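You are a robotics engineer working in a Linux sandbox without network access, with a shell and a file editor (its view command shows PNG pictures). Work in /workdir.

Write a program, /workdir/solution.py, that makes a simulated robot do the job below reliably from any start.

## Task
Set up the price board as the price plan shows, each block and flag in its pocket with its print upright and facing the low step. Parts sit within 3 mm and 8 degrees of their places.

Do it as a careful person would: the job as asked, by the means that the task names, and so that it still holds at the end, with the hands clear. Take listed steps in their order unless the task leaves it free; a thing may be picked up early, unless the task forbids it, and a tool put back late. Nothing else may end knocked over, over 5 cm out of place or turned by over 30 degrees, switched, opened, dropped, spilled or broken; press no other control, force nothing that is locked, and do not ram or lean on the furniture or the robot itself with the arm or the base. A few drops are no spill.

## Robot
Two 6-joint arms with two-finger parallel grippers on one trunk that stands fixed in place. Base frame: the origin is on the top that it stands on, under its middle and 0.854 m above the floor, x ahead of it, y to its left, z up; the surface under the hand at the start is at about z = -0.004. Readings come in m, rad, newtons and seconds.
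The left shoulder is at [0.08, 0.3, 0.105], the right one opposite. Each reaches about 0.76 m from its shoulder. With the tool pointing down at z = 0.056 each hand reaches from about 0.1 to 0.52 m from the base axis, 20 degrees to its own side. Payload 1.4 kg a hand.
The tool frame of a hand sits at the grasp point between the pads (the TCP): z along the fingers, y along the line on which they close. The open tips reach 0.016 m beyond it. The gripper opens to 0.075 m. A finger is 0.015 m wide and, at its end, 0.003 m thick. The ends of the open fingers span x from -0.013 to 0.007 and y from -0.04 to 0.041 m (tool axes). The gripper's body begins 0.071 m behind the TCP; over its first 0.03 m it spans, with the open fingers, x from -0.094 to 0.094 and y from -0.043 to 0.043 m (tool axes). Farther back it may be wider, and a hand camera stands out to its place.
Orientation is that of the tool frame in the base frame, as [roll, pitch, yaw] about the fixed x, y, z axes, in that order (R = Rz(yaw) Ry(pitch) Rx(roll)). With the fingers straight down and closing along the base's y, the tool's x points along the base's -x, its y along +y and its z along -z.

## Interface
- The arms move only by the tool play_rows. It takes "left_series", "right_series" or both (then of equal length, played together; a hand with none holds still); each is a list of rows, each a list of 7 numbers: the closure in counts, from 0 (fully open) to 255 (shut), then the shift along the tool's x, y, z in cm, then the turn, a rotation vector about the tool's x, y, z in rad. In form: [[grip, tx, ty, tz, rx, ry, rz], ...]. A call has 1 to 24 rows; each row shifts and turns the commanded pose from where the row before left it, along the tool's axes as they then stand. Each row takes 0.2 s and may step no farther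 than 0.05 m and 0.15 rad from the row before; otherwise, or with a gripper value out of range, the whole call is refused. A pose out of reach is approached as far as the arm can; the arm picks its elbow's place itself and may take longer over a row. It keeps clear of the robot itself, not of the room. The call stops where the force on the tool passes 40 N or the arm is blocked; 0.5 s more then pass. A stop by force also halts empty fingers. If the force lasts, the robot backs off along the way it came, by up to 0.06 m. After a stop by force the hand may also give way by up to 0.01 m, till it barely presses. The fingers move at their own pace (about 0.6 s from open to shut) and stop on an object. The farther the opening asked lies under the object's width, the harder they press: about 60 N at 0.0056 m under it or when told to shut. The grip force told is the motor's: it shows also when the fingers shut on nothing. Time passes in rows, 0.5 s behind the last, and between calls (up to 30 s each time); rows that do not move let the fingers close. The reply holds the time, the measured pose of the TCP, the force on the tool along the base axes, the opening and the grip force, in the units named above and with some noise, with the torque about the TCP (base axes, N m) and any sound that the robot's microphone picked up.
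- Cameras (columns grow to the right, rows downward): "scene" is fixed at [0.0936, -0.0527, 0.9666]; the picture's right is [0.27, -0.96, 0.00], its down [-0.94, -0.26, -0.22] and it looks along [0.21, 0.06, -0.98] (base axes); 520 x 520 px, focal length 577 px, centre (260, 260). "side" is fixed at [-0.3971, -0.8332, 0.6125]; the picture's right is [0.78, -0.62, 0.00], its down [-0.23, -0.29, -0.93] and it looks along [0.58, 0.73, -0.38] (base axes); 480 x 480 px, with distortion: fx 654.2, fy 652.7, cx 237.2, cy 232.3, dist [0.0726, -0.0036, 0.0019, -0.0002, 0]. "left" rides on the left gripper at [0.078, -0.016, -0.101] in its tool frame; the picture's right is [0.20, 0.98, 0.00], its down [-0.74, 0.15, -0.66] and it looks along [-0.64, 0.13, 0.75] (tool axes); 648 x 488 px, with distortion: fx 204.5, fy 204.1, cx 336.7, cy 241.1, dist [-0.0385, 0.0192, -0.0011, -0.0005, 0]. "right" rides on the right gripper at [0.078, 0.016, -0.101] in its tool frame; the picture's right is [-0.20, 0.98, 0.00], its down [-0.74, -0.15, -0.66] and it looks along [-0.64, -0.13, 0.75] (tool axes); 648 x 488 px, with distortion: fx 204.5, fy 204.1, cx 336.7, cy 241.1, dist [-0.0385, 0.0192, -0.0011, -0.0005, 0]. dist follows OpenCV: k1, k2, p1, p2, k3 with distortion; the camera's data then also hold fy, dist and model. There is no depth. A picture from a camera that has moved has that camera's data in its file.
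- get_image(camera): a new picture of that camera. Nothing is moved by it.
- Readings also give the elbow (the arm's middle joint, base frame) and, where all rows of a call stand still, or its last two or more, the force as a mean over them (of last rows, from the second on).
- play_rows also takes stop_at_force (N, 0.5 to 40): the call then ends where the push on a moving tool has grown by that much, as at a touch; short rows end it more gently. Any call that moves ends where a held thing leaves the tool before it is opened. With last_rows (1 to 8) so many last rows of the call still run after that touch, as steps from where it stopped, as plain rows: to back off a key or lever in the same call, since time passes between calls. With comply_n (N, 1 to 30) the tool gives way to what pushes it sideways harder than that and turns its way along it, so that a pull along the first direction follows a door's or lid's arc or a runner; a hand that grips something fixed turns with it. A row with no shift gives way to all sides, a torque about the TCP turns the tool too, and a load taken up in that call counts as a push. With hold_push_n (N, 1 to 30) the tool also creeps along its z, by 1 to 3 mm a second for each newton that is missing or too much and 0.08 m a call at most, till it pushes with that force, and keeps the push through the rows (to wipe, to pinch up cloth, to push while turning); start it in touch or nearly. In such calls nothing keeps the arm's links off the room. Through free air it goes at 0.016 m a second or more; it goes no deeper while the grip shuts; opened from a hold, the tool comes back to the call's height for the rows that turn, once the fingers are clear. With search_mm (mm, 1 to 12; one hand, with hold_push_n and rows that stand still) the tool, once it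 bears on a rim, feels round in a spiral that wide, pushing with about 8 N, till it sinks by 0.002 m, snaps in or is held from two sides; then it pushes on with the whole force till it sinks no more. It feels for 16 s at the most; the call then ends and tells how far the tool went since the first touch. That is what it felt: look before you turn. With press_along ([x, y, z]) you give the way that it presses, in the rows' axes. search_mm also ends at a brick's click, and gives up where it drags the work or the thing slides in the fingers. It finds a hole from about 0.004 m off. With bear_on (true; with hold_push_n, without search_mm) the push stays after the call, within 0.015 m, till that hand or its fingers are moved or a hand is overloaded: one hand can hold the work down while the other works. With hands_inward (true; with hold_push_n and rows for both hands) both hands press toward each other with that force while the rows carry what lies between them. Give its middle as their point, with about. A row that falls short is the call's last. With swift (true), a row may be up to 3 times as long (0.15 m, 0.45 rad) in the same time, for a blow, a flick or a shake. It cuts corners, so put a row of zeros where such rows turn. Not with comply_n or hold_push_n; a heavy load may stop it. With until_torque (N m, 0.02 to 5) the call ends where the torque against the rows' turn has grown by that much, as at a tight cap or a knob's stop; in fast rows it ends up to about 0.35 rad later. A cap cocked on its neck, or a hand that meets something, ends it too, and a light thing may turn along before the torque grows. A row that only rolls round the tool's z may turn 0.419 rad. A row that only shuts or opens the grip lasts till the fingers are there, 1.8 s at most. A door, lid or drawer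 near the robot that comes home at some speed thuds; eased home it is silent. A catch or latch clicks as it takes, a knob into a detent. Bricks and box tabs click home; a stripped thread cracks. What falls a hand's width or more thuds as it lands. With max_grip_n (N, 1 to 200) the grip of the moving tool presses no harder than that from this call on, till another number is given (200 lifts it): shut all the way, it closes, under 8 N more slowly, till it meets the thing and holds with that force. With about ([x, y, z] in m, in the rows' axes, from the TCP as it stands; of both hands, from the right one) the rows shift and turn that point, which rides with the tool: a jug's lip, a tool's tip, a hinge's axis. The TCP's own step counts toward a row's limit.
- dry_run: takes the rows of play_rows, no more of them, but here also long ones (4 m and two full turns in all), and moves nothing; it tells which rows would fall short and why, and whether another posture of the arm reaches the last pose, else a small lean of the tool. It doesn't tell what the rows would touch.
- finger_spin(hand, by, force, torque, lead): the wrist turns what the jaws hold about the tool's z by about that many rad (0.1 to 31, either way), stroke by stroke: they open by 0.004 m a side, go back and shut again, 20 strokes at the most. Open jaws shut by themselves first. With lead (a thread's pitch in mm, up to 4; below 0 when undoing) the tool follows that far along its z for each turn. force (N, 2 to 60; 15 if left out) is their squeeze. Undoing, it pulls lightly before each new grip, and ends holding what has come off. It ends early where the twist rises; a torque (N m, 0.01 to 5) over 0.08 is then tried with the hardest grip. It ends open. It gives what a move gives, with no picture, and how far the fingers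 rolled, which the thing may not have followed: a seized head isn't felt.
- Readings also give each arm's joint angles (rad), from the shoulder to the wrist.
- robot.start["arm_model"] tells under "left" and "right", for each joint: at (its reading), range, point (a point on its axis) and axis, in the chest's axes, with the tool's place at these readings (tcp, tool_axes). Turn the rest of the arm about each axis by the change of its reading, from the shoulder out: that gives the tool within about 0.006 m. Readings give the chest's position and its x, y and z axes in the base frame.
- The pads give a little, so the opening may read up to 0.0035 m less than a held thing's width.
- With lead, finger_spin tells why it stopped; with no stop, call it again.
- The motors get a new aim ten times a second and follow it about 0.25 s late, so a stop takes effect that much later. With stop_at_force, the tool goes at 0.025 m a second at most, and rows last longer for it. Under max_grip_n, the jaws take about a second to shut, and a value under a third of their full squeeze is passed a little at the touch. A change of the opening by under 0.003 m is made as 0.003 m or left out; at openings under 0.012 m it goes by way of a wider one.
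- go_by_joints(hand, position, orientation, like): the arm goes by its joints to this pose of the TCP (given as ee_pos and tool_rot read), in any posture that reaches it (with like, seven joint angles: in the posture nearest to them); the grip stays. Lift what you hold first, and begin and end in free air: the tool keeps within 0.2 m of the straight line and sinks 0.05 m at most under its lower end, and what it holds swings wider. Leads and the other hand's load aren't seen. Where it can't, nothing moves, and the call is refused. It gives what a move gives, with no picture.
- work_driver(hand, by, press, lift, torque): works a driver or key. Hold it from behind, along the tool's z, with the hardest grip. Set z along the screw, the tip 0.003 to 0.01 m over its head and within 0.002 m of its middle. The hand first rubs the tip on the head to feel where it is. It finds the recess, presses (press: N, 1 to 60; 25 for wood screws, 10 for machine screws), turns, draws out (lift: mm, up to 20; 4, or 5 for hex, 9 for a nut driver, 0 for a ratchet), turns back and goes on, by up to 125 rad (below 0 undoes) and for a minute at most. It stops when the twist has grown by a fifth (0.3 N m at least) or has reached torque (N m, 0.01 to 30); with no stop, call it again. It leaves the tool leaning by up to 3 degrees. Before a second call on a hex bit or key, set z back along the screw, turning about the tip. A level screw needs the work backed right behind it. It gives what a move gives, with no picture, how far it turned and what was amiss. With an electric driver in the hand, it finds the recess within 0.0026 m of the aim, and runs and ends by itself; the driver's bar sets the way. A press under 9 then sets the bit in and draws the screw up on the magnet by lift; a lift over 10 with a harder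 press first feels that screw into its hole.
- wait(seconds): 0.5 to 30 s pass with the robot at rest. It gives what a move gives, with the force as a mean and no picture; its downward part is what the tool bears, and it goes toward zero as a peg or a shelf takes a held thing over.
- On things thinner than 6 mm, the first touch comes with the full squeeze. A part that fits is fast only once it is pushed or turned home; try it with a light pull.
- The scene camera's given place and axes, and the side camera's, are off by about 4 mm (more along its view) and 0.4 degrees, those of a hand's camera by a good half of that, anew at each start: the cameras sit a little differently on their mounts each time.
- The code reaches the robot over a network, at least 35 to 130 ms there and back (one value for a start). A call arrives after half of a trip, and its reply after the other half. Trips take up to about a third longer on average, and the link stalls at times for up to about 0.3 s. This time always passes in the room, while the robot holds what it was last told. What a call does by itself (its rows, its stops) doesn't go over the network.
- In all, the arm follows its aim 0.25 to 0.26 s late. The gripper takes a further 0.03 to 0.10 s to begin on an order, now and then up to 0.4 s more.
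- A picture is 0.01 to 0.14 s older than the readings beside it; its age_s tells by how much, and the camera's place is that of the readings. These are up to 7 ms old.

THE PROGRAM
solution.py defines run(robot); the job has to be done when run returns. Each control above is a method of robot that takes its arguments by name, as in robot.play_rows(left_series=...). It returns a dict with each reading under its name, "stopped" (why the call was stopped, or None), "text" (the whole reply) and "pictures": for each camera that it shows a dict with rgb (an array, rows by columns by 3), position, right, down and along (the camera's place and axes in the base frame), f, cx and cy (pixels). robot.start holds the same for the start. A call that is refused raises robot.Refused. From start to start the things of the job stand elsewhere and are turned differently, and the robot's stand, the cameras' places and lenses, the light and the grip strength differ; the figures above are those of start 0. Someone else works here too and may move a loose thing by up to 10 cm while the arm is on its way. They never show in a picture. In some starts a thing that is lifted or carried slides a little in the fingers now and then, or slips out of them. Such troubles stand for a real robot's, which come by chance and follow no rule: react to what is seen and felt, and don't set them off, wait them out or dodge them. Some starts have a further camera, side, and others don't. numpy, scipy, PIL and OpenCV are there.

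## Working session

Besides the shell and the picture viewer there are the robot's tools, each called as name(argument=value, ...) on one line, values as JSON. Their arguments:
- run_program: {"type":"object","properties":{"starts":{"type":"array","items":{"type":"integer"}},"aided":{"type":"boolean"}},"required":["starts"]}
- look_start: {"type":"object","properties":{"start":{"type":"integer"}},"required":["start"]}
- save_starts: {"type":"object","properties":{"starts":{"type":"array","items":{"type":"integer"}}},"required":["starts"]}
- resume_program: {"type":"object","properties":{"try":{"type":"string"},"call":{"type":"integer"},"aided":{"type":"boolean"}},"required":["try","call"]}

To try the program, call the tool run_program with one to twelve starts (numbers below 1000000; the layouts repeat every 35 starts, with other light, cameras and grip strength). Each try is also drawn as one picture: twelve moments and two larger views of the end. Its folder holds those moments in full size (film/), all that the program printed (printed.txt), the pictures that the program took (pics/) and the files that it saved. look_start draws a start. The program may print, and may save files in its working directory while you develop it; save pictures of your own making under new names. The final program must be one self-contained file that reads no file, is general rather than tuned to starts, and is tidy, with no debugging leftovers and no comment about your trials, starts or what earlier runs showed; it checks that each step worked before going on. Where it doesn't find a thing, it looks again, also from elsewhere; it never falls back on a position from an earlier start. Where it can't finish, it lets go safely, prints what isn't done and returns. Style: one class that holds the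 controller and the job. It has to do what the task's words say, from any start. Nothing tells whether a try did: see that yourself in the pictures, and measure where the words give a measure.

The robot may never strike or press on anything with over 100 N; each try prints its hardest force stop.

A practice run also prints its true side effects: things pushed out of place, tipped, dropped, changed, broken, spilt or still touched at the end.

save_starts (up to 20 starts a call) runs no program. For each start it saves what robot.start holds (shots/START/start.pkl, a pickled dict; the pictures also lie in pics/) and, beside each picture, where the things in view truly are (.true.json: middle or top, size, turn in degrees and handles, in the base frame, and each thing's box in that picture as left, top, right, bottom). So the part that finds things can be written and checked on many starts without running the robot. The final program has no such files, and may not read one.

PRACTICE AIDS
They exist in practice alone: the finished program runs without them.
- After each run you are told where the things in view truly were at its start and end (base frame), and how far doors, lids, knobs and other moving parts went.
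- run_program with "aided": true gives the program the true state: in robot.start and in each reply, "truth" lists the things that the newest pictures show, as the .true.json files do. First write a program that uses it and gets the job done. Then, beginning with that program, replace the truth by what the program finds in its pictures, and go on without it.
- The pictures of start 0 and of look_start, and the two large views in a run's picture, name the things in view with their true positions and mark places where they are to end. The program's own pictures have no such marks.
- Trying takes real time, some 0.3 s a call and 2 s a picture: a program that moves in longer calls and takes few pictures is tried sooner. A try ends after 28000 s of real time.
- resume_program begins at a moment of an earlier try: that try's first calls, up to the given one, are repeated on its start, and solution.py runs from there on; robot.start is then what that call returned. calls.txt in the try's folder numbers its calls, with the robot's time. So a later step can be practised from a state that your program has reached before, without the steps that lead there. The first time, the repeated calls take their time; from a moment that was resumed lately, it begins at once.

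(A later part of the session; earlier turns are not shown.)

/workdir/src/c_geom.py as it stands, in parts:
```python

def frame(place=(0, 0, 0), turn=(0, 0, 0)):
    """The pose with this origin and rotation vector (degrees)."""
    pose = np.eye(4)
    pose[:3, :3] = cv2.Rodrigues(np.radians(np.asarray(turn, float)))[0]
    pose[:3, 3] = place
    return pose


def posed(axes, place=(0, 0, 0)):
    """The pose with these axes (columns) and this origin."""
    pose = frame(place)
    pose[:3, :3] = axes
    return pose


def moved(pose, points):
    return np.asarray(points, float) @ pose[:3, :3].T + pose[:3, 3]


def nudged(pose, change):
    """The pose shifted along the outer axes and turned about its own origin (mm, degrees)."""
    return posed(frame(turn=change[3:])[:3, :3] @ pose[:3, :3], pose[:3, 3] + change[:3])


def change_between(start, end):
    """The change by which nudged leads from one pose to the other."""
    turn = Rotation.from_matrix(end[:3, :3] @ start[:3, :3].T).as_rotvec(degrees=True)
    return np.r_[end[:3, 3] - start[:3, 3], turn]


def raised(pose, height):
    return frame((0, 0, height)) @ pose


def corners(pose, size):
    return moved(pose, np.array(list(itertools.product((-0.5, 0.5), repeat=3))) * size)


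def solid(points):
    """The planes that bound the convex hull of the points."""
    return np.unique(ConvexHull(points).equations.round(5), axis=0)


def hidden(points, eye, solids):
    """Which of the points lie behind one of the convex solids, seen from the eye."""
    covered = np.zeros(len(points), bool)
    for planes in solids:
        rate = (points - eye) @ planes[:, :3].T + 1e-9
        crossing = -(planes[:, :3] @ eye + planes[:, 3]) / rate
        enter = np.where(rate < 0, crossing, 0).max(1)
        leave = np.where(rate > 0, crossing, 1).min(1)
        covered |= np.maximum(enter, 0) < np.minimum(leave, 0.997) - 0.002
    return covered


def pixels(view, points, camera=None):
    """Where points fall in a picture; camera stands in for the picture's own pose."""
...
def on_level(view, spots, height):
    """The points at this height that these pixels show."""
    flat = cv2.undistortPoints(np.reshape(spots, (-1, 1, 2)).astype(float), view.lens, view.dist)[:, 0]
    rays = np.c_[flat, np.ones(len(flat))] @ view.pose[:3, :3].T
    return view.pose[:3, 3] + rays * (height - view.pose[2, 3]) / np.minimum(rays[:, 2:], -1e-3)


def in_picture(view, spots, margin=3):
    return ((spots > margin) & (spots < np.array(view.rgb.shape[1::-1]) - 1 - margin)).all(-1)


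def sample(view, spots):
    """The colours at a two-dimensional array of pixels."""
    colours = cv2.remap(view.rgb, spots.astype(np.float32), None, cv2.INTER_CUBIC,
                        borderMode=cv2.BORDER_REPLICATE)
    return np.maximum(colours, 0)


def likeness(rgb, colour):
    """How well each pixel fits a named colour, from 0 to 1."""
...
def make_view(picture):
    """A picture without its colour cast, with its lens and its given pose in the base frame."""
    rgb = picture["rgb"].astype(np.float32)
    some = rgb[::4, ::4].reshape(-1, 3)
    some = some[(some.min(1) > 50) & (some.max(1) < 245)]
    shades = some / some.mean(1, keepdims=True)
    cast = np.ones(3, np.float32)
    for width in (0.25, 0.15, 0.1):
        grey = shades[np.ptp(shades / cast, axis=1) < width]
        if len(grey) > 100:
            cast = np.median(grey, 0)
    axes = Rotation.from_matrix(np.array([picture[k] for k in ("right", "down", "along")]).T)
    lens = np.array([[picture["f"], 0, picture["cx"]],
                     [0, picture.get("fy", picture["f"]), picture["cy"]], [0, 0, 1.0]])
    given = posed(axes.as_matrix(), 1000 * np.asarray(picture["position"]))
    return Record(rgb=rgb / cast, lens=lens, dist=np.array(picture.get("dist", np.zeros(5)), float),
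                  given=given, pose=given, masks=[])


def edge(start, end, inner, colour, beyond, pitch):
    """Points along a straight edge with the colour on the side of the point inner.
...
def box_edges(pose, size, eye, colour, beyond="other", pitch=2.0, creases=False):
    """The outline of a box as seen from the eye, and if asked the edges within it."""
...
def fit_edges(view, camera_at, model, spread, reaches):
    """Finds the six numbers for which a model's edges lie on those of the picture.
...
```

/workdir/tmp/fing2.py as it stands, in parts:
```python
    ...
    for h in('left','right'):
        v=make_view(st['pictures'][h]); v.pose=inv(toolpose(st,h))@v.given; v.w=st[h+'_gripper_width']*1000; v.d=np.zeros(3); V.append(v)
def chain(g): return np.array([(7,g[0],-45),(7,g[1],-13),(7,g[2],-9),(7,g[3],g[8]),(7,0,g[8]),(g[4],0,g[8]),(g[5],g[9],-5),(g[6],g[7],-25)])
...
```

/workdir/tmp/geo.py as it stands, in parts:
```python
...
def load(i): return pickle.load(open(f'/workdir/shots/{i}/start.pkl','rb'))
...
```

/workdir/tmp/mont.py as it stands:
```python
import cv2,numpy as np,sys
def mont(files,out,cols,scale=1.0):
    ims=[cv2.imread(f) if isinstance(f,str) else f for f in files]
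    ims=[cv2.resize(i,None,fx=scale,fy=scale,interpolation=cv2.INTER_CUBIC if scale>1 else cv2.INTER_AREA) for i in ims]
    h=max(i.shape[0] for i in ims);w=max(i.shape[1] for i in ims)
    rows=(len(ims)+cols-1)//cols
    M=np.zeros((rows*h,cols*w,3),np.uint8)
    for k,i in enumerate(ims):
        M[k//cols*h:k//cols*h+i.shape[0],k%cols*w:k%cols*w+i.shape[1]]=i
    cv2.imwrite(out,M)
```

```bash
cd /workdir; cat > src/a_head.py <<'E'
"""Sets up the price board as the price plan shows.

Lengths are in mm and angles in degrees. The world frame lies in the middle of the tray's floor:
x to the right, y away from the robot, z up. A part's frame has x along its print, its printed
front toward -y and its top toward +z. Poses are 4 x 4 matrices.

Each picture is placed in the world by fitting the edges of the tray and the board to it.
That tells where a hand truly is, whatever its motors read. Parts, loose or held, are fitted
the same way and told apart by comparing their print with the plan's.
"""
import itertools
from types import SimpleNamespace as Record

import cv2
import numpy as np
from numpy.linalg import inv, norm
from scipy.sparse.csgraph import shortest_path
from scipy.spatial import ConvexHull
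from scipy.spatial.transform import Rotation

E
cat > src/b_const.py <<'E'
# The tray, the board and the parts.
TRAY = np.array([500.0, 330.0])
TRAY_RIM, TABLE = 4.5, -6.0  # heights over the tray's floor
TRAY_HEIGHT = 6.0  # of its floor in the base frame, roughly
BOARD = np.array([212.0, 176.0])
STEPS = [(-64, 48, 18), (-16, 48, 26), (32, 48, 34), (72, 32, 42)]  # middle, depth, height
POCKETS = ([("name", -66, step) for step in (2, 1, 0)]  # kind, x, step; in the order of work
           + [("number", x, step) for x in (18, 50, 82) for step in (2, 1, 0)]
           + [("flag", x, 3) for x in (-50, 50)])
POCKET_PLAY = 1.6
POCKET_DEPTH = {"number": 6.0, "name": 6.0, "flag": 6.0}
SIZES = {"number": (22, 26, 26), "name": (60, 26, 26), "flag": (40, 12, 38)}
# Where a plan's tile is printed on its part: middle, upward direction and width.
PRINTS = {"number": [((0, 0, 13), (0, 1, 0), 22.0), ((0, -13, 3), (0, 0, 1), 15.0)],
          "name": [((0, 0, 13), (0, 1, 0), 60.0), ((0, -13, 3), (0, 0, 1), 60.0)],
          "flag": [((0, -6, 6), (0, 0, 1), 42.0)]}
PLAN_FOOT, PLAN_LEAN = 178.0, 26.0  # the plan leans back from behind the tray

# Colours: hue, its spread, least and most saturation, least brightness.
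COLOURS = {
    "any": (0, 360, -1.0, 2.0, 20), "green": (140, 35, 0.17, 1.0, 8),
    "wood": (20, 13, 0.28, 0.88, 15), "cream": (47, 17, 0.08, 0.55, 45),
    "blue": (217, 22, 0.5, 1.0, 20), "red": (357, 12, 0.6, 1.0, 25),
    "orange": (25, 10, 0.78, 1.0, 40), "yellow": (50, 12, 0.66, 1.0, 35),
    "pink": (325, 20, 0.25, 1.0, 35)}
KINDS = {"cream": "number", "blue": "name", "red": "name", "orange": "name",
         "yellow": "flag", "pink": "flag"}

# The hand in the tool frame. For a finger, y counts outward from its pad.
FINGER_OUTLINE = np.array([(7, 21.2, -45), (7, 7.1, -11), (7, 2.5, 15.2), (7, 0, 15.2),
                           (-5.3, 0, 15.2), (-22, 0, -5), (-41, 1.7, -25)])
FINGER_SECTIONS = np.array([[(7, 0, 15.2), (7, 2.5, 15.2), (-5.3, 0, 15.2), (-5.3, 2.5, 15.2)],
                            [(7, 0, -11), (7, 7.1, -11), (-27.5, 0, -11), (-27.5, 5, -11)],
                            [(8, 3, -60), (8, 26, -60), (-88, 3, -60), (-88, 15, -60)]])
PINCH = np.array([0.0, 0.0, 12.0])  # the point between the pads that holds a part's middle
HAND_BALLS = np.array([(x, y, -80, 22) for x in (-78, -45, -12) for y in (-30, 0, 30)]
                      + [(-45, 0, z, 38) for z in (-115, -150, -185)] + [(35, 0, -118, 20)])
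FULL_OPENING = 75.0

E
python3 - <<'E'
s=open('/workdir/src/c_geom.py').read()
a=s.index('def frame('); b=s.index('def change_between')
s=s[:a]+'''def posed(axes, place=(0, 0, 0)):
    """The pose with these axes (columns) and this origin, or a stack of such poses."""
    pose = np.zeros(np.shape(axes)[:-2] + (4, 4))
    pose[..., :3, :3], pose[..., :3, 3], pose[..., 3, 3] = axes, place, 1
    return pose


def frame(place=(0, 0, 0), turn=(0, 0, 0)):
    """The pose with this origin and rotation vector."""
    return posed(Rotation.from_rotvec(turn, degrees=True).as_matrix(), place)


def moved(pose, points):
    return np.asarray(points, float) @ pose[:3, :3].T + pose[:3, 3]


def nudged(pose, change):
    """The pose shifted along the outer axes and turned about its own origin."""
    turn = frame(turn=change[..., 3:])[..., :3, :3]
    return posed(turn @ pose[..., :3, :3], pose[..., :3, 3] + change[..., :3])


'''+s[b:]
s=s.replace("given=given, pose=given, masks=[])","given=given, pose=given, solids=[])")
s=s.replace('''def hidden(points''','''def box_solid(pose, size):
    return np.c_[np.r_[np.eye(3), -np.eye(3)], -np.r_[size, size] / 2] @ inv(pose)


def distance_to_box(points, pose, size):
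    """Negative inside the box."""
    over = np.abs(moved(inv(pose), points)) - np.asarray(size) / 2
    return norm(np.maximum(over, 0), axis=-1) + np.minimum(over.max(-1), 0)


def hidden(points''')
s=s.replace('''def raised(''','''def apart(start, end):
    """The distance and the angle between two poses."""
    change = change_between(start, end)
    return norm(change[:3]), norm(change[3:])


def raised(''')
s+='''
def ink_of(rgb, seen=True):
    """How far each pixel's brightness lies from that of the ground, as a share of it."""
    grey = rgb.mean(-1)
    return grey / (np.median(grey[seen]) + 1) - 1


def correlation(a, b):
    a, b = a - a.mean(), b - b.mean()
    return float((a * b).sum() / (norm(a) * norm(b) + 1e-9))


def blobs(mask, least_area):
    """The outlines of the patches of a mask, the largest first."""
    outlines, tree = cv2.findContours(mask.astype(np.uint8), cv2.RETR_CCOMP, cv2.CHAIN_APPROX_SIMPLE)
    outer = [line for k, line in enumerate(outlines) if tree[0, k, 3] < 0]
    return sorted((line for line in outer if cv2.contourArea(line) >= least_area),
                  key=cv2.contourArea, reverse=True)


def rectangle_pose(points, height):
    """The level pose of the smallest rectangle round the points, x along its long side."""
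    middle, (a, b), angle = cv2.minAreaRect(points[:, :2].astype(np.float32))
    return frame((*middle, height), (0, 0, angle if a > b else angle + 90))


def arm_angles(arm, tools):
    """The joint angles (rad) for a stack of tool poses in the base frame, and the wrist's axis."""
    wrist = tools[:, :3, 3] + tools[:, :3, :3] @ arm.wrist - arm.foot
    heading = np.arctan2(wrist[:, 1], wrist[:, 0])
    out = np.c_[np.cos(heading), np.sin(heading), 0 * heading]
    across = np.cross((0, 0, 1), out)
    sideways = (tools[:, :3, 2] * across).sum(1)
    link = tools[:, :3, 2] - across * sideways[:, None]
    link /= norm(link, axis=1, keepdims=True) + 1e-9
    axis = np.cross(link, across)
    upper, fore, short = arm.links
    joint = wrist - short * link
    ahead, up = (joint * out).sum(1) - arm.shoulder[0], joint[:, 2] - arm.shoulder[1]
    bend = np.arccos(np.clip((ahead ** 2 + up ** 2 - upper ** 2 - fore ** 2) / (2 * upper * fore), -1, 1))
    rise = np.arctan2(up, ahead) + np.arctan2(fore * np.sin(bend), upper + fore * np.cos(bend))
    pitch = np.arctan2((link * out).sum(1), -link[:, 2])
    roll = np.arctan2(-(tools[:, :3, 1] * axis).sum(1), -(tools[:, :3, 0] * axis).sum(1))
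    angles = np.c_[heading, -rise, bend, rise - bend - pitch, np.arcsin(np.clip(sideways, -1, 1)), roll]
    return angles * arm.signs + arm.zeros, axis


def make_arm(start, name):
    """An arm's measures, from the robot's description of it."""
    model, joints = start["arm_model"][name], [0, 1, 3, 4, 5, 6]
    points = 1000 * (np.array(model["point"])[joints] + start["chest position"])
    axes = np.array(model["axis"])[joints]
    tool = posed(np.transpose(model["tool_axes"]), 1000 * np.add(model["tcp"], start["chest position"]))
    wrist = points[5] + axes[5] * ((points[4] - points[5]) @ axes[5])
    shoulder = points[1] - points[0]
    arm = Record(foot=points[0], shoulder=(norm(shoulder[:2]), shoulder[2]),
                 links=norm(np.diff([*points[1:4], wrist], axis=0), axis=1),
                 wrist=moved(inv(tool), wrist), limits=np.array(model["range"])[joints],
                 signs=np.sign([axes[0, 2], 1, 1, 1, axes[4, 0], axes[5, 2]]), zeros=0)
    arm.zeros = np.array(model["at"])[joints] - arm_angles(arm, tool[None])[0][0]
    arm.limits[2, 0] = arm.zeros[2] + 0.25  # the elbow stays bent
    return arm


def quarter_turns():
    """The 24 poses into which a box can be turned by right angles, the unturned one first."""
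    turns = Rotation.create_group("O")
    return posed(turns.as_matrix().round()[np.argsort(turns.magnitude(), kind="stable")])


def grasp_choices():
    """Tool poses in a part's frame, by depth, closing direction and angle about that direction."""
    spins = frame(turn=np.outer(np.arange(0, 360, 5), (0, 1, 0)))
    sides = frame(turn=[(0, 0, 0), (0, 0, 180), (0, 0, 90), (0, 0, -90), (90, 0, 0), (-90, 0, 0)])
    return np.array([[side @ spins @ frame(-PINCH - (0, 0, back)) for side in sides] for back in (0, 3)])


TURNS = quarter_turns()
GRASPS = grasp_choices()

'''
open('/workdir/src/c_geom.py','w').write(s)
E
cat > src/d_see.py <<'E'

class PriceBoardJob:
    """The controller of both arms and the job."""

    def __init__(self, robot):
        self.robot = robot
        self.reading = robot.start
        self.base = np.eye(4)  # the robot's base frame in the world
        self.scene_camera = None
        self.board = None
        self.pockets = []
        self.labels = []  # the distinct tiles of the plan
        self.parts = []
        self.hands = [self.make_hand("left", 1), self.make_hand("right", -1)]

    def make_hand(self, name, side):
        hand = Record(name=name, side=side, arm=make_arm(self.reading, name), opening=FULL_OPENING,
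                      part=None, hold=None, sightings=[], drift=None, mount_shifts=[], parked=False)
        hand.aim = self.motor_pose(hand)
        view = make_view(self.reading["pictures"][name])
        hand.mount = hand.given_mount = inv(hand.aim) @ view.given
        self.fit_mount(hand, view)
        return hand

    # ---- What is where ----

    def step_boxes(self, board):
        return [(board @ frame((0, y, top / 2)), (BOARD[0], depth, top)) for y, depth, top in STEPS]

    def standing(self, but=None):
        """The parts that no hand holds."""
        held = [hand.part for hand in self.hands] + [but]
        return [part for part in self.parts if not any(part is other for other in held)]

    def solids(self, view, but=None):
        """All that may hide something in a picture."""
        boxes = self.step_boxes(self.board) + [(p.pose, p.size) for p in self.parts if p is not but]
        return view.solids + [box_solid(*box) for box in boxes]

    def hand_solids(self, hand, tool):
        """The fingers and the gripper's body, a little enlarged."""
        sections = FINGER_SECTIONS + (0, self.width(hand) / 2, 0)
        pieces = [sections[k:k + 2].reshape(-1, 1, 3) * (1, side, 1) + corners(np.eye(4), (3, grow, 3))
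                  + (0, side * 0.8, 0) for side in (-1, 1) for k, grow in ((0, 1.0), (1, 4.0))]
        return ([solid(piece.reshape(-1, 3)) @ inv(tool) for piece in pieces]
                + [box_solid(tool @ frame((-42, 0, -150)), (104, 130, 184))])

    def ground(self, place):
        """The height of the table, tray or step at a place."""
        x, y, _ = moved(inv(self.board), place)
        for middle, depth, top in STEPS:
            if abs(x) <= BOARD[0] / 2 and abs(y - middle) <= depth / 2:
                return top
        return 0.0 if (np.abs(place[:2]) < TRAY / 2).all() else TABLE

    def seat(self, pocket):
        """The pose of a part that sits in the pocket."""
        y, _, top = STEPS[pocket.step]
        return self.board @ frame((pocket.x, y, top - POCKET_DEPTH[pocket.kind] + SIZES[pocket.kind][2] / 2))

    def sits_in(self, part, pocket):
        change = change_between(self.seat(pocket), part.pose)
        return (part.label is pocket.label and norm(change[:2]) < 2.5 and abs(change[2]) < 2
                and norm(change[3:5]) < 4 and abs(change[5]) < 6)

    # ---- Placing pictures in the world ----

    def tray_edges(self, eye, fine):
        found = []
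        for axis, side in itertools.product((0, 1), (-1, 1)):
            ends = np.full((2, 3), TRAY_RIM)
            ends[:, axis], ends[:, 1 - axis] = side * TRAY[axis] / 2, np.array([-0.5, 0.5]) * TRAY[1 - axis]
            if side * eye[axis] < TRAY[axis] / 2 or not fine:
                found += edge(*ends, np.array([0, 0, TRAY_RIM]), "green", "other", 6)
        return found

    def board_edges(self, board, eye, fine):
        """The board's outline, and for a fine fit the pockets' rims that hide their walls."""
        eye = moved(inv(board), eye)
        found = [(point, along, *rest) for box in self.step_boxes(np.eye(4))
                 for point, along, *rest in box_edges(*box, eye, "wood", "green", 4)
                 if (np.abs(point[:2]) > BOARD / 2 - 0.1).any() and abs(along[2]) < 0.5]
        for kind, x, step in POCKETS if fine else ():
            half = np.diag(np.add(SIZES[kind], POCKET_PLAY) / 2)
            for axis, side in itertools.product((0, 1), (-1, 1)):
                middle = (x, STEPS[step][0], STEPS[step][2]) + side * half[axis]
                if side * (eye - middle)[axis] > 0:
                    found += edge(middle - half[1 - axis], middle + half[1 - axis],
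                                  middle + side * half[axis], "wood", "darker", 3)
        return [(moved(board, point), board[:3, :3] @ along, moved(board, inner), *rest)
                for point, along, inner, *rest in found]

    def landmarks(self, view, camera, reach):
        """The edges by which a picture is placed, and what may hide them."""
        eye, fine = camera[:3, 3], reach < 8
        edges = self.tray_edges(eye, fine) + self.board_edges(self.board, eye, fine)
        for part in self.standing():
            if reach < 16 and norm(part.pose[:3, 3] - eye) < 300 and self.ground(part.pose[:3, 3]) == 0:
                edges += box_edges(part.pose, part.size, eye, part.colour, "green", 5)
        return edges, self.solids(view)

    def picture(self, camera):
        return make_view(self.robot.get_image(camera=camera)["pictures"][camera])

    def find_tray(self, view):
        """Sets the world frame on the tray that the scene camera shows."""
        green = cv2.medianBlur((likeness(view.rgb, "green") > 0.5).astype(np.uint8), 5)
        for outline in blobs(green, 3000):
            tray = rectangle_pose(on_level(view, outline, TRAY_HEIGHT), TRAY_HEIGHT)
            if tray[0, 1] < 0:
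                tray = tray @ frame(turn=(0, 0, 180))
            change, share, _ = fit_edges(
                view, lambda c: inv(nudged(tray, c)) @ view.given,
                lambda camera, _: (self.tray_edges(camera[:3, 3], False), []),
                (20, 20, 3, 0.1, 0.1, 5), (12, 6, 3))
            if share > 0.3:
                self.base = inv(nudged(tray, change))
                self.scene_camera = view.pose = self.base @ view.given
                return True
        return False

    def fit_board(self, view, board, reaches):
        """The board's pose on the tray near a guess, and how well it fits."""
        def model(camera, reach):
            others = view.solids + [box_solid(part.pose, part.size) for part in self.parts]
            return (self.board_edges(np.eye(4), camera[:3, 3], reach < 8),
                    [box_solid(*box) for box in self.step_boxes(np.eye(4))] + [s @ board for s in others])

        change, share, _ = fit_edges(view, lambda c: inv(nudged(board, c)) @ view.pose, model,
                                     (10, 10, 0.01, 0.01, 0.01, 5), reaches)
        return nudged(board, change), share

    def find_board(self, view):
        fits = []
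        wood = (likeness(view.rgb, "wood") > 0.5) & self.tray_mask(view, 0)
        for outline in blobs(cv2.medianBlur(wood.astype(np.uint8), 3), 1500):
            guess = rectangle_pose(on_level(view, outline, STEPS[1][2]), 0)
            fits += [self.fit_board(view, guess @ frame(turn=(0, 0, turn)), (8, 4, 2, 2)) for turn in (0, 180)]
        board, share = max(fits, key=lambda fit: fit[1], default=(None, 0))
        if share > 0.4:
            self.board = board
        return share > 0.4

    def tray_mask(self, view, margin):
        """The pixels that show the tray, seen from not too flat an angle."""
        rows, columns = view.rgb.shape[:2]
        grid = np.stack(np.meshgrid(np.arange(0, columns, 4), np.arange(0, rows, 4)), -1) + 1.5
        points, eye = on_level(view, grid, 20), view.pose[:3, 3]
        inside = (np.abs(points[:, :2]) < TRAY / 2 + margin).all(1) & (norm(points - eye, axis=1) < 2.2 * (eye[2] - 20))
        return np.kron(inside.reshape(grid.shape[:2]), np.ones((4, 4), bool))[:rows, :columns]

    def fit_mount(self, hand, view):
        """Learns where a hand's camera truly sits from the outline of the open fingers."""
        edges = []
        for side in (-1, 1):
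            line = (FINGER_OUTLINE + (0, self.width(hand) / 2, 0)) * (1, side, 1)
            core = np.array([3, side * (self.width(hand) / 2 + 3), -10])
            for start, end in zip(line, line[1:]):
                edges += edge(start, end, start + end - core, "any", "darker", 1.5)
        change, share, _ = fit_edges(view, lambda c: nudged(hand.given_mount, c), lambda *_: (edges, []),
                                     (3, 3, 3, 0.01, 0.01, 0.01), (10, 5, 3, 2))
        if share > 0.7:
            hand.mount_shifts.append(change[:3])
            hand.mount = frame(np.median(hand.mount_shifts, 0)) @ hand.given_mount

    def locate(self, hand, view):
        """Places a hand's picture in the world and learns the hand's true pose from it."""
        guess = self.tool(hand)
        near = any(np.all(np.less(apart(seen, self.base @ self.motor_pose(hand)), (60, 12)))
                   for seen, _ in hand.sightings)
        searches = [((3, 3, 3, 1, 1, 1), (7, 3, 2))] * near + [((10, 10, 10, 4, 4, 4), (30, 15, 7, 4, 2))]
        own = self.hand_solids(hand, np.eye(4))

        def model(camera, reach):
            self.set_view(hand, view, camera, own)
            return self.landmarks(view, camera, reach)

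        for spread, reaches in searches:
            change, share, count = fit_edges(view, lambda c: nudged(guess, c) @ hand.mount, model, spread, reaches)
            view.share, view.count = share, count
            if share > 0.5 and count > 60:
                tool = nudged(guess, change)
                self.set_view(hand, view, tool @ hand.mount, own)
                self.learn_drift(hand, tool)
                return True
        self.set_view(hand, view, guess @ hand.mount, own)
        return False

    def set_view(self, hand, view, camera, own_solids):
        view.pose, view.tool = camera, camera @ inv(hand.mount)
        view.solids = [planes @ inv(view.tool) for planes in own_solids]
        if hand.part:
            hand.part.pose = view.tool @ hand.hold

    # ---- Reading the plan ----

    def read_plan(self, view):
        """Reads which tile belongs in which pocket; tells whether all of the plan was in sight."""
        up, across = np.mgrid[340:-30:-1.0, -300:300:1.0]
        sheet = frame((0, PLAN_FOOT, 0), (90 - PLAN_LEAN, 0, 0))
        spots = pixels(view, moved(sheet, np.stack([across, up, 0 * up], -1)))
        flat = sample(view, spots) * in_picture(view, spots, 0)[..., None].astype(np.float32)
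        tiles = {kind: [] for kind in SIZES}
        for colour, kind in KINDS.items():
            found = self.find_tiles(flat, colour)
            tiles[kind] += found if kind == "number" else found[:1]
        if any(len(tiles[kind]) != sum(pocket[0] == kind for pocket in POCKETS) for kind in tiles):
            return False
        numbers = sorted(tiles["number"], key=lambda tile: tile.x)
        columns = [tiles["name"], numbers[:3], numbers[3:6], numbers[6:]]
        ordered = [tile for column in columns for tile in sorted(column, key=lambda tile: tile.y)]
        ordered += sorted(tiles["flag"], key=lambda tile: tile.x)
        self.labels, self.pockets = [], []
        for tile, (kind, x, step) in zip(ordered, POCKETS):
            label = next((known for known in self.labels if known.colour == tile.colour
                          and self.match(known.ink, tile.ink, 2) > 0.93), tile)
            if label is tile:
                self.labels.append(tile)
            self.pockets.append(Record(kind=kind, x=x, step=step, label=label, tries=0))
        return True

    def find_tiles(self, flat, colour):
        """The printed rectangles of one colour on the plan's brown ground, with their print."""
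        mask = likeness(flat, colour) > 0.5
        if colour == "cream":
            paper = flat.min(2)
            mask = paper > 0.55 * cv2.dilate(cv2.blur(paper, (3, 3)), np.ones((21, 21)))
        brown = likeness(flat, "wood") > 0.3
        tiles = []
        for outline in blobs(mask, 600):
            box = cv2.minAreaRect(outline)
            (x, y), (a, b), _ = box
            ring = cv2.polylines(np.zeros(mask.shape, np.uint8),
                                 [cv2.boxPoints((box[0], (a + 8, b + 8), box[2])).astype(np.int32)], True, 1)
            if a * b > 6000 or cv2.contourArea(cv2.convexHull(outline)) < 0.87 * a * b or brown[ring > 0].mean() < 0.4:
                continue
            quad = np.array(sorted(cv2.boxPoints(box), key=lambda p: np.arctan2(p[1] - y, p[0] - x)))
            wide = 2 * SIZES[KINDS[colour]][0]
            high = 2 * round(wide / 2 * norm(quad[3] - quad[0]) / norm(quad[1] - quad[0]))
            square = np.float32([(0, 0), (wide, 0), (wide, high), (0, high)]) - 0.5
            tile = cv2.warpPerspective(flat, cv2.getPerspectiveTransform(quad, square), (wide, high))
            ink = cv2.copyMakeBorder(ink_of(tile[4:-4, 4:-4]), 4, 4, 4, 4, cv2.BORDER_REPLICATE)
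            if ink.std() > 0.05:
                tiles.append(Record(colour=colour, x=x, y=y, ink=ink))
        return tiles

    @staticmethod
    def match(ink, other, blur):
        """The best correlation of two prints under small shifts."""
        ink, other = (cv2.GaussianBlur(image, (0, 0), blur) for image in (ink, other))
        room = cv2.copyMakeBorder(ink, 8, 8, 4, 4, cv2.BORDER_REPLICATE)
        return float(cv2.matchTemplate(room, other[:len(room)], cv2.TM_CCOEFF_NORMED).max())

    # ---- Finding and recognising parts ----

    def fit_part(self, view, part, guess, spread, reaches, axes=np.eye(4)):
        """A part's pose near a guess, the share of its outline found, and the length in sight.

        The spread counts along the given axes.
        """
        others = [planes @ guess for planes in self.solids(view, but=part)]
        local = inv(axes) @ guess

        def model(camera, reach):
            creases = reach < 3 and norm(camera[:3, 3]) < 300
            return box_edges(np.eye(4), part.size, camera[:3, 3], part.colour, "other", 1.5, creases), others

        change, share, count = fit_edges(view, lambda c: inv(axes @ nudged(local, c)) @ view.pose,
                                         model, spread, reaches)
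        return axes @ nudged(local, change), share, 1.5 * count

    def scale_at(self, view, place):
        """Pixels per mm."""
        return view.lens[0, 0] / norm(place - view.pose[:3, 3])

    def print_votes(self, view, part, pose, labels, solids):
        """How strongly a picture speaks for each label if the part has this pose."""
        votes, eye = np.zeros(len(labels)), view.pose[:3, 3]
        for middle, up, width in PRINTS[part.kind]:
            face = pose @ posed(np.array([(1, 0, 0), up, np.cross((1, 0, 0), up)]).T, middle)
            facing = face[:3, 2] @ (eye - face[:3, 3]) / norm(eye - face[:3, 3])
            if facing < 0.2:
                continue
            wide = min(width, part.size[0] - 3) / 2
            high = part.size @ up / 2 - np.dot(middle, up) - 1.5
            y, x = np.mgrid[high:-high - 0.1:-1.0, -wide:wide + 0.1:1.0]
            points = moved(face, np.stack([x, y, 0 * x], -1))
            spots = pixels(view, points)
            seen = in_picture(view, spots) & ~hidden(points.reshape(-1, 3), eye, solids).reshape(x.shape)
            if seen.mean() < 0.5:
                continue
            ink = cv2.GaussianBlur(ink_of(sample(view, spots), seen), (0, 0), 0.6)[seen]
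            scale = min(self.scale_at(view, face[:3, 3]), 1.3)
            for k, label in enumerate(labels):
                rows, columns = label.ink.shape
                best = 0
                for dx, dy in itertools.product((-0.7, 0, 0.7), repeat=2):
                    at = np.stack([x + dx, dy - y], -1) * columns / width + (columns / 2 - 0.5, rows / 2 - 0.5)
                    wanted = cv2.remap(label.ink, at.astype(np.float32), None, cv2.INTER_LINEAR,
                                       borderMode=cv2.BORDER_REPLICATE)
                    best = max(best, correlation(ink, wanted[seen]))
                votes[k] += facing * seen.mean() * scale ** 2 * ((best * min(ink.std() / 0.12, 1)) ** 2 - 0.25)
        return votes

    def read_print(self, view, part):
        """Adds what a picture shows to the votes on a part's label and on how it is turned."""
        labels = [label for label in self.labels if label.colour == part.colour]
        turns = [turn for turn in TURNS if np.abs(np.abs(turn[:3, :3]) @ part.size - part.size).max() <= 4]
        box = part.pose @ inv(part.turn)
        probes = np.r_[corners(box, part.size), corners(box, part.size / 2)]
        solids = [s for s in self.solids(view, but=part) if hidden(probes, view.pose[:3, 3], [s]).any()]
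        part.votes = part.votes + np.array([self.print_votes(view, part, box @ turn, labels, solids + view.solids)
                                            for turn in turns])
        squareness = np.array([np.trace((inv(self.board) @ box @ turn)[:3, :3]) for turn in turns])
        ranking = part.votes + 0.01 * squareness[:, None]
        turn, label = np.unravel_index(ranking.argmax(), ranking.shape)
        part.turn, part.label, part.pose = turns[turn], labels[label], box @ turns[turn]
        part.certainty = np.diff(np.sort(ranking, None)[-2:])[0]

    def resting(self, pose, size):
        """The pose lowered or raised so that the box stands on what is under its middle."""
        return raised(pose, self.ground(pose[:3, 3]) - corners(pose, size)[:, 2].min())

    def outline_guesses(self, view, mask, outline, size):
        """Poses of a resting box whose outline suits a patch of colour, the best first."""
        middle = outline.reshape(-1, 2).mean(0)
        place = on_level(view, middle, 13)[0]
        for _ in range(2):
            place = on_level(view, middle, self.ground(place) + 13)[0]
        pad = int(norm(size) * self.scale_at(view, place)) + 6
        left, top, wide, high = cv2.boundingRect(outline)
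        patch = np.pad(mask.astype(np.float32), pad)[top:top + high + 2 * pad, left:left + wide + 2 * pad]
        guesses = []
        for tip, yaw in itertools.product(((0, 0, 0), (90, 0, 0), (0, 90, 0)), range(0, 180, 15)):
            pose = self.resting(frame(place, (0, 0, yaw)) @ frame(turn=tip), size)
            hull = cv2.convexHull((pixels(view, corners(pose, size)) - pixels(view, pose[:3, 3]) + pad).astype(np.float32))
            shape = cv2.fillConvexPoly(np.zeros((2 * pad + 1,) * 2, np.float32), hull.round().astype(np.int32), 1)
            ring = cv2.dilate(shape, np.ones((5, 5))) - shape
            _, score, _, at = cv2.minMaxLoc(cv2.matchTemplate(patch, shape / shape.sum() - 0.5 * ring / max(ring.sum(), 1), cv2.TM_CCORR))
            pose[:3, 3] = on_level(view, np.add(at, (left, top)), pose[2, 3])[0]
            guesses.append((score, self.resting(pose, size)))
        return [pose for score, pose in sorted(guesses, key=lambda guess: -guess[0]) if score > 0.4]

    def discover(self, view, colour):
        """Adds the parts of a colour that a picture shows and that are not known yet."""
        kind = KINDS[colour]
        size = np.array(SIZES[kind], float)
        mask = ((likeness(view.rgb, colour) > 0.5) & self.tray_mask(view, 20)).astype(np.uint8)
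        scale = view.lens[0, 0] / view.pose[2, 3]
        mask = cv2.morphologyEx(cv2.medianBlur(mask, 3), cv2.MORPH_CLOSE, np.ones((2 * int(2 * scale) + 3,) * 2))

        def erase(known):
            hull = cv2.convexHull(pixels(view, corners(known.pose, known.size + 4)).astype(np.float32))
            cv2.fillConvexPoly(mask, hull.round().astype(np.int32), 0)

        for known in self.parts:
            erase(known)
        waiting = blobs(mask, 200 * scale ** 2)
        while waiting:
            outline = waiting.pop(0)
            part = Record(kind=kind, colour=colour, size=size, turn=np.eye(4), votes=0, label=None, certainty=0)
            fits = [self.fit_part(view, part, guess, (3, 3, 0.1, 0.1, 0.1, 10), (5 * scale + 1, 3, 2))
                    for guess in self.outline_guesses(view, mask, outline, size)[:6]]
            part.pose, share, length = max(fits, key=lambda fit: fit[1], default=(None, 0, 0))
            if share > 0.55 and length > 60:
                self.read_print(view, part)
                part.pose, part.share, _ = self.fit_part(view, part, self.resting(part.pose, size), (3, 3, 0.1, 0.1, 0.1, 10), (3, 2))
                self.parts.append(part)
                erase(part)
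                waiting = blobs(mask, 200 * scale ** 2)

E
cat > src/e_move.py <<'E'
    # ---- Moving the hands ----

    def motor_pose(self, hand):
        """The tool's pose in the base frame as the motors read it."""
        axes = Rotation.from_euler("xyz", self.reading[f"{hand.name}_tool_rot"]).as_matrix()
        return posed(axes, 1000 * np.array(self.reading[f"{hand.name}_ee_pos"]))

    def width(self, hand):
        return 1000 * self.reading[f"{hand.name}_gripper_width"]
E
cat > tmp/lib.py <<'E'
import sys,glob,pickle,time
sys.path.insert(0,'/workdir/tmp')
open('/workdir/tmp/sol.py','w').write(''.join(open(f).read() for f in sorted(glob.glob('/workdir/src/[a-y]_*.py'))))
from sol import *
import sol, geo
from mont import mont
np.set_printoptions(precision=2,suppress=True,linewidth=200)
E
cat > tmp/t_scene.py <<'E'
from lib import *
for i in map(int,sys.argv[1:]) if len(sys.argv)>1 else range(40):
    t0=time.time(); st=geo.load(i); J=PriceBoardJob(Record(start=st)); v=make_view(st['pictures']['scene'])
    ok=J.find_tray(v),J.find_board(v),J.read_plan(v)
    s=''
    if all(ok):
        for c in KINDS: J.discover(v,c)
        names={id(p.label):n for p,n in zip(J.pockets,'BRS521959888sn')}
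        P=sorted(J.parts,key=lambda p:(round(p.pose[0,3]/40),p.pose[1,3]))
        s=''.join(names[id(p.label)] for p in P)+' maxrot %.1f minshare %.2f cert %.3f'%(max(apart(J.board,p.pose)[1] for p in P),min(p.share for p in P),min(p.certainty for p in P))
        s+=''.join(' '+names[id(p.label)]+'!' for p in P if apart(J.board,p.pose)[1]>10)
    print(i,''.join('ny'[int(o)] for o in ok),change_between(np.eye(4),J.board)[[0,1,5]],len(J.labels),s,'%.1fs'%(time.time()-t0))
E
python3 tmp/t_scene.py
```

```text
0 yyn [107.41 -66.07  -0.05] 0  0.2s
1 yyn [104.91 -66.88  -0.04] 0  0.2s
2 yyn [104.72 -67.93  -0.  ] 0  0.2s
3 yyn [105.14 -66.36  -0.07] 0  0.2s
4 yyn [104.88 -64.93   0.16] 0  0.2s
5 yyn [104.72 -65.76  -0.2 ] 0  0.2s
6 yyn [104.7  -65.95  -0.04] 0  0.2s
7 yyn [107.08 -66.45  -0.08] 0  0.2s
8 yyn [106.19 -65.55  -0.19] 0  0.2s
9 yyn [105.37 -67.9   -0.05] 0  0.2s
10 yyn [105.08 -66.47   0.01] 0  0.2s
11 yyn [104.74 -66.12  -0.12] 0  0.2s
12 yyn [107.66 -66.02   0.05] 0  0.2s
13 yyn [107.25 -65.8   -0.03] 0  0.2s
14 yyn [105.19 -67.25  -0.08] 0  0.2s
15 yyn [104.46 -66.16  -0.04] 0  0.2s
16 yyn [107.02 -66.19   0.03] 0  0.2s
17 yyn [103.95 -65.49   0.01] 0  0.2s
18 yyn [104.33 -64.22  -0.01] 0  0.2s
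19 yyn [105.29 -67.52  -0.12] 0  0.2s
20 yyn [107.3  -66.42  -0.03] 0  0.2s
21 yyn [107.52 -66.37  -0.04] 0  0.2s
22 yyn [107.41 -66.46  -0.08] 0  0.2s
23 yyn [104.54 -66.1    0.05] 0  0.2s
24 yyn [105.11 -67.35  -0.01] 0  0.2s
25 yyn [105.11 -63.75  -0.03] 0  0.2s
26 yyn [107.31 -66.21  -0.03] 0  0.2s
27 yyn [107.94 -66.28  -0.03] 0  0.2s
28 yyn [106.05 -68.    -0.08] 0  0.2s
29 yyn [107.06 -66.33  -0.02] 0  0.2s
30 yyn [104.5  -64.3    0.05] 0  0.2s
31 yyn [104.78 -66.29   0.07] 0  0.2s
32 yyn [107.57 -65.84  -0.01] 0  0.2s
33 yyn [107.54 -65.76  -0.02] 0  0.2s
34 yyn [105.73 -66.67  -0.07] 0  0.2s
35 yyn [105.08 -67.37  -0.06] 0  0.2s
36 yyn [105.19 -64.12  -0.  ] 0  0.2s
37 yyn [104.01 -68.35  -0.05] 0  0.2s
38 yyn [104.5  -67.71   0.03] 0  0.3s
39 yyn [105.41 -67.41  -0.12] 0  0.2s
```

```bash
cd /workdir && ls . src tmp runs && cat src/a_head.py src/b_const.py
```

```text
.:
pics
runs
shots
solution.py
src
start0
tmp

runs:
003_start27
004_start0
005_start11
005_start19
005_start27
005_start3

src:
a_head.py
b_const.py
c_geom.py
d_see.py
e_move.py

tmp:
ba0.py
ba1.pkl
ba1.py
ba2.pkl
ba2.py
ba3.py
ba4.py
fing.py
fing2.py
geo.py
lib.py
m0.png
m1.png
mont.py
reach.py
s0.png
sol.py
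t_scene.py
xbase.py
"""Sets up the price board as the price plan shows.

Lengths are in mm and angles in degrees. The world frame lies in the middle of the tray's floor:
x to the right, y away from the robot, z up. A part's frame has x along its print, its printed
front toward -y and its top toward +z. Poses are 4 x 4 matrices.

Each picture is placed in the world by fitting the edges of the tray and the board to it.
That tells where a hand truly is, whatever its motors read. Parts, loose or held, are fitted
the same way and told apart by comparing their print with the plan's.
"""
import itertools
from types import SimpleNamespace as Record

import cv2
import numpy as np
from numpy.linalg import inv, norm
from scipy.sparse.csgraph import shortest_path
from scipy.spatial import ConvexHull
from scipy.spatial.transform import Rotation

# The tray, the board and the parts.
TRAY = np.array([500.0, 330.0])
TRAY_RIM, TABLE = 4.5, -6.0  # heights over the tray's floor
TRAY_HEIGHT = 6.0  # of its floor in the base frame, roughly
BOARD = np.array([212.0, 176.0])
STEPS = [(-64, 48, 18), (-16, 48, 26), (32, 48, 34), (72, 32, 42)]  # middle, depth, height
POCKETS = ([("name", -66, step) for step in (2, 1, 0)]  # kind, x, step; in the order of work
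           + [("number", x, step) for x in (18, 50, 82) for step in (2, 1, 0)]
           + [("flag", x, 3) for x in (-50, 50)])
POCKET_PLAY = 1.6
POCKET_DEPTH = {"number": 6.0, "name": 6.0, "flag": 6.0}
SIZES = {"number": (22, 26, 26), "name": (60, 26, 26), "flag": (40, 12, 38)}
# Where a plan's tile is printed on its part: middle, upward direction and width.
PRINTS = {"number": [((0, 0, 13), (0, 1, 0), 22.0), ((0, -13, 3), (0, 0, 1), 15.0)],
          "name": [((0, 0, 13), (0, 1, 0), 60.0), ((0, -13, 3), (0, 0, 1), 60.0)],
          "flag": [((0, -6, 6), (0, 0, 1), 42.0)]}
PLAN_FOOT, PLAN_LEAN = 178.0, 26.0  # the plan leans back from behind the tray

# Colours: hue, its spread, least and most saturation, least brightness.
COLOURS = {
    "any": (0, 360, -1.0, 2.0, 20), "green": (140, 35, 0.17, 1.0, 8),
    "wood": (20, 13, 0.28, 0.88, 15), "cream": (47, 17, 0.08, 0.55, 45),
    "blue": (217, 22, 0.5, 1.0, 20), "red": (357, 12, 0.6, 1.0, 25),
    "orange": (25, 10, 0.78, 1.0, 40), "yellow": (50, 12, 0.66, 1.0, 35),
    "pink": (325, 20, 0.25, 1.0, 35)}
KINDS = {"cream": "number", "blue": "name", "red": "name", "orange": "name",
         "yellow": "flag", "pink": "flag"}

# The hand in the tool frame. For a finger, y counts outward from its pad.
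FINGER_OUTLINE = np.array([(7, 21.2, -45), (7, 7.1, -11), (7, 2.5, 15.2), (7, 0, 15.2),
                           (-5.3, 0, 15.2), (-22, 0, -5), (-41, 1.7, -25)])
FINGER_SECTIONS = np.array([[(7, 0, 15.2), (7, 2.5, 15.2), (-5.3, 0, 15.2), (-5.3, 2.5, 15.2)],
                            [(7, 0, -11), (7, 7.1, -11), (-27.5, 0, -11), (-27.5, 5, -11)],
                            [(8, 3, -60), (8, 26, -60), (-88, 3, -60), (-88, 15, -60)]])
PINCH = np.array([0.0, 0.0, 12.0])  # the point between the pads that holds a part's middle
HAND_BALLS = np.array([(x, y, -80, 22) for x in (-78, -45, -12) for y in (-30, 0, 30)]
                      + [(-45, 0, z, 38) for z in (-115, -150, -185)] + [(35, 0, -118, 20)])
FULL_OPENING = 75.0
```

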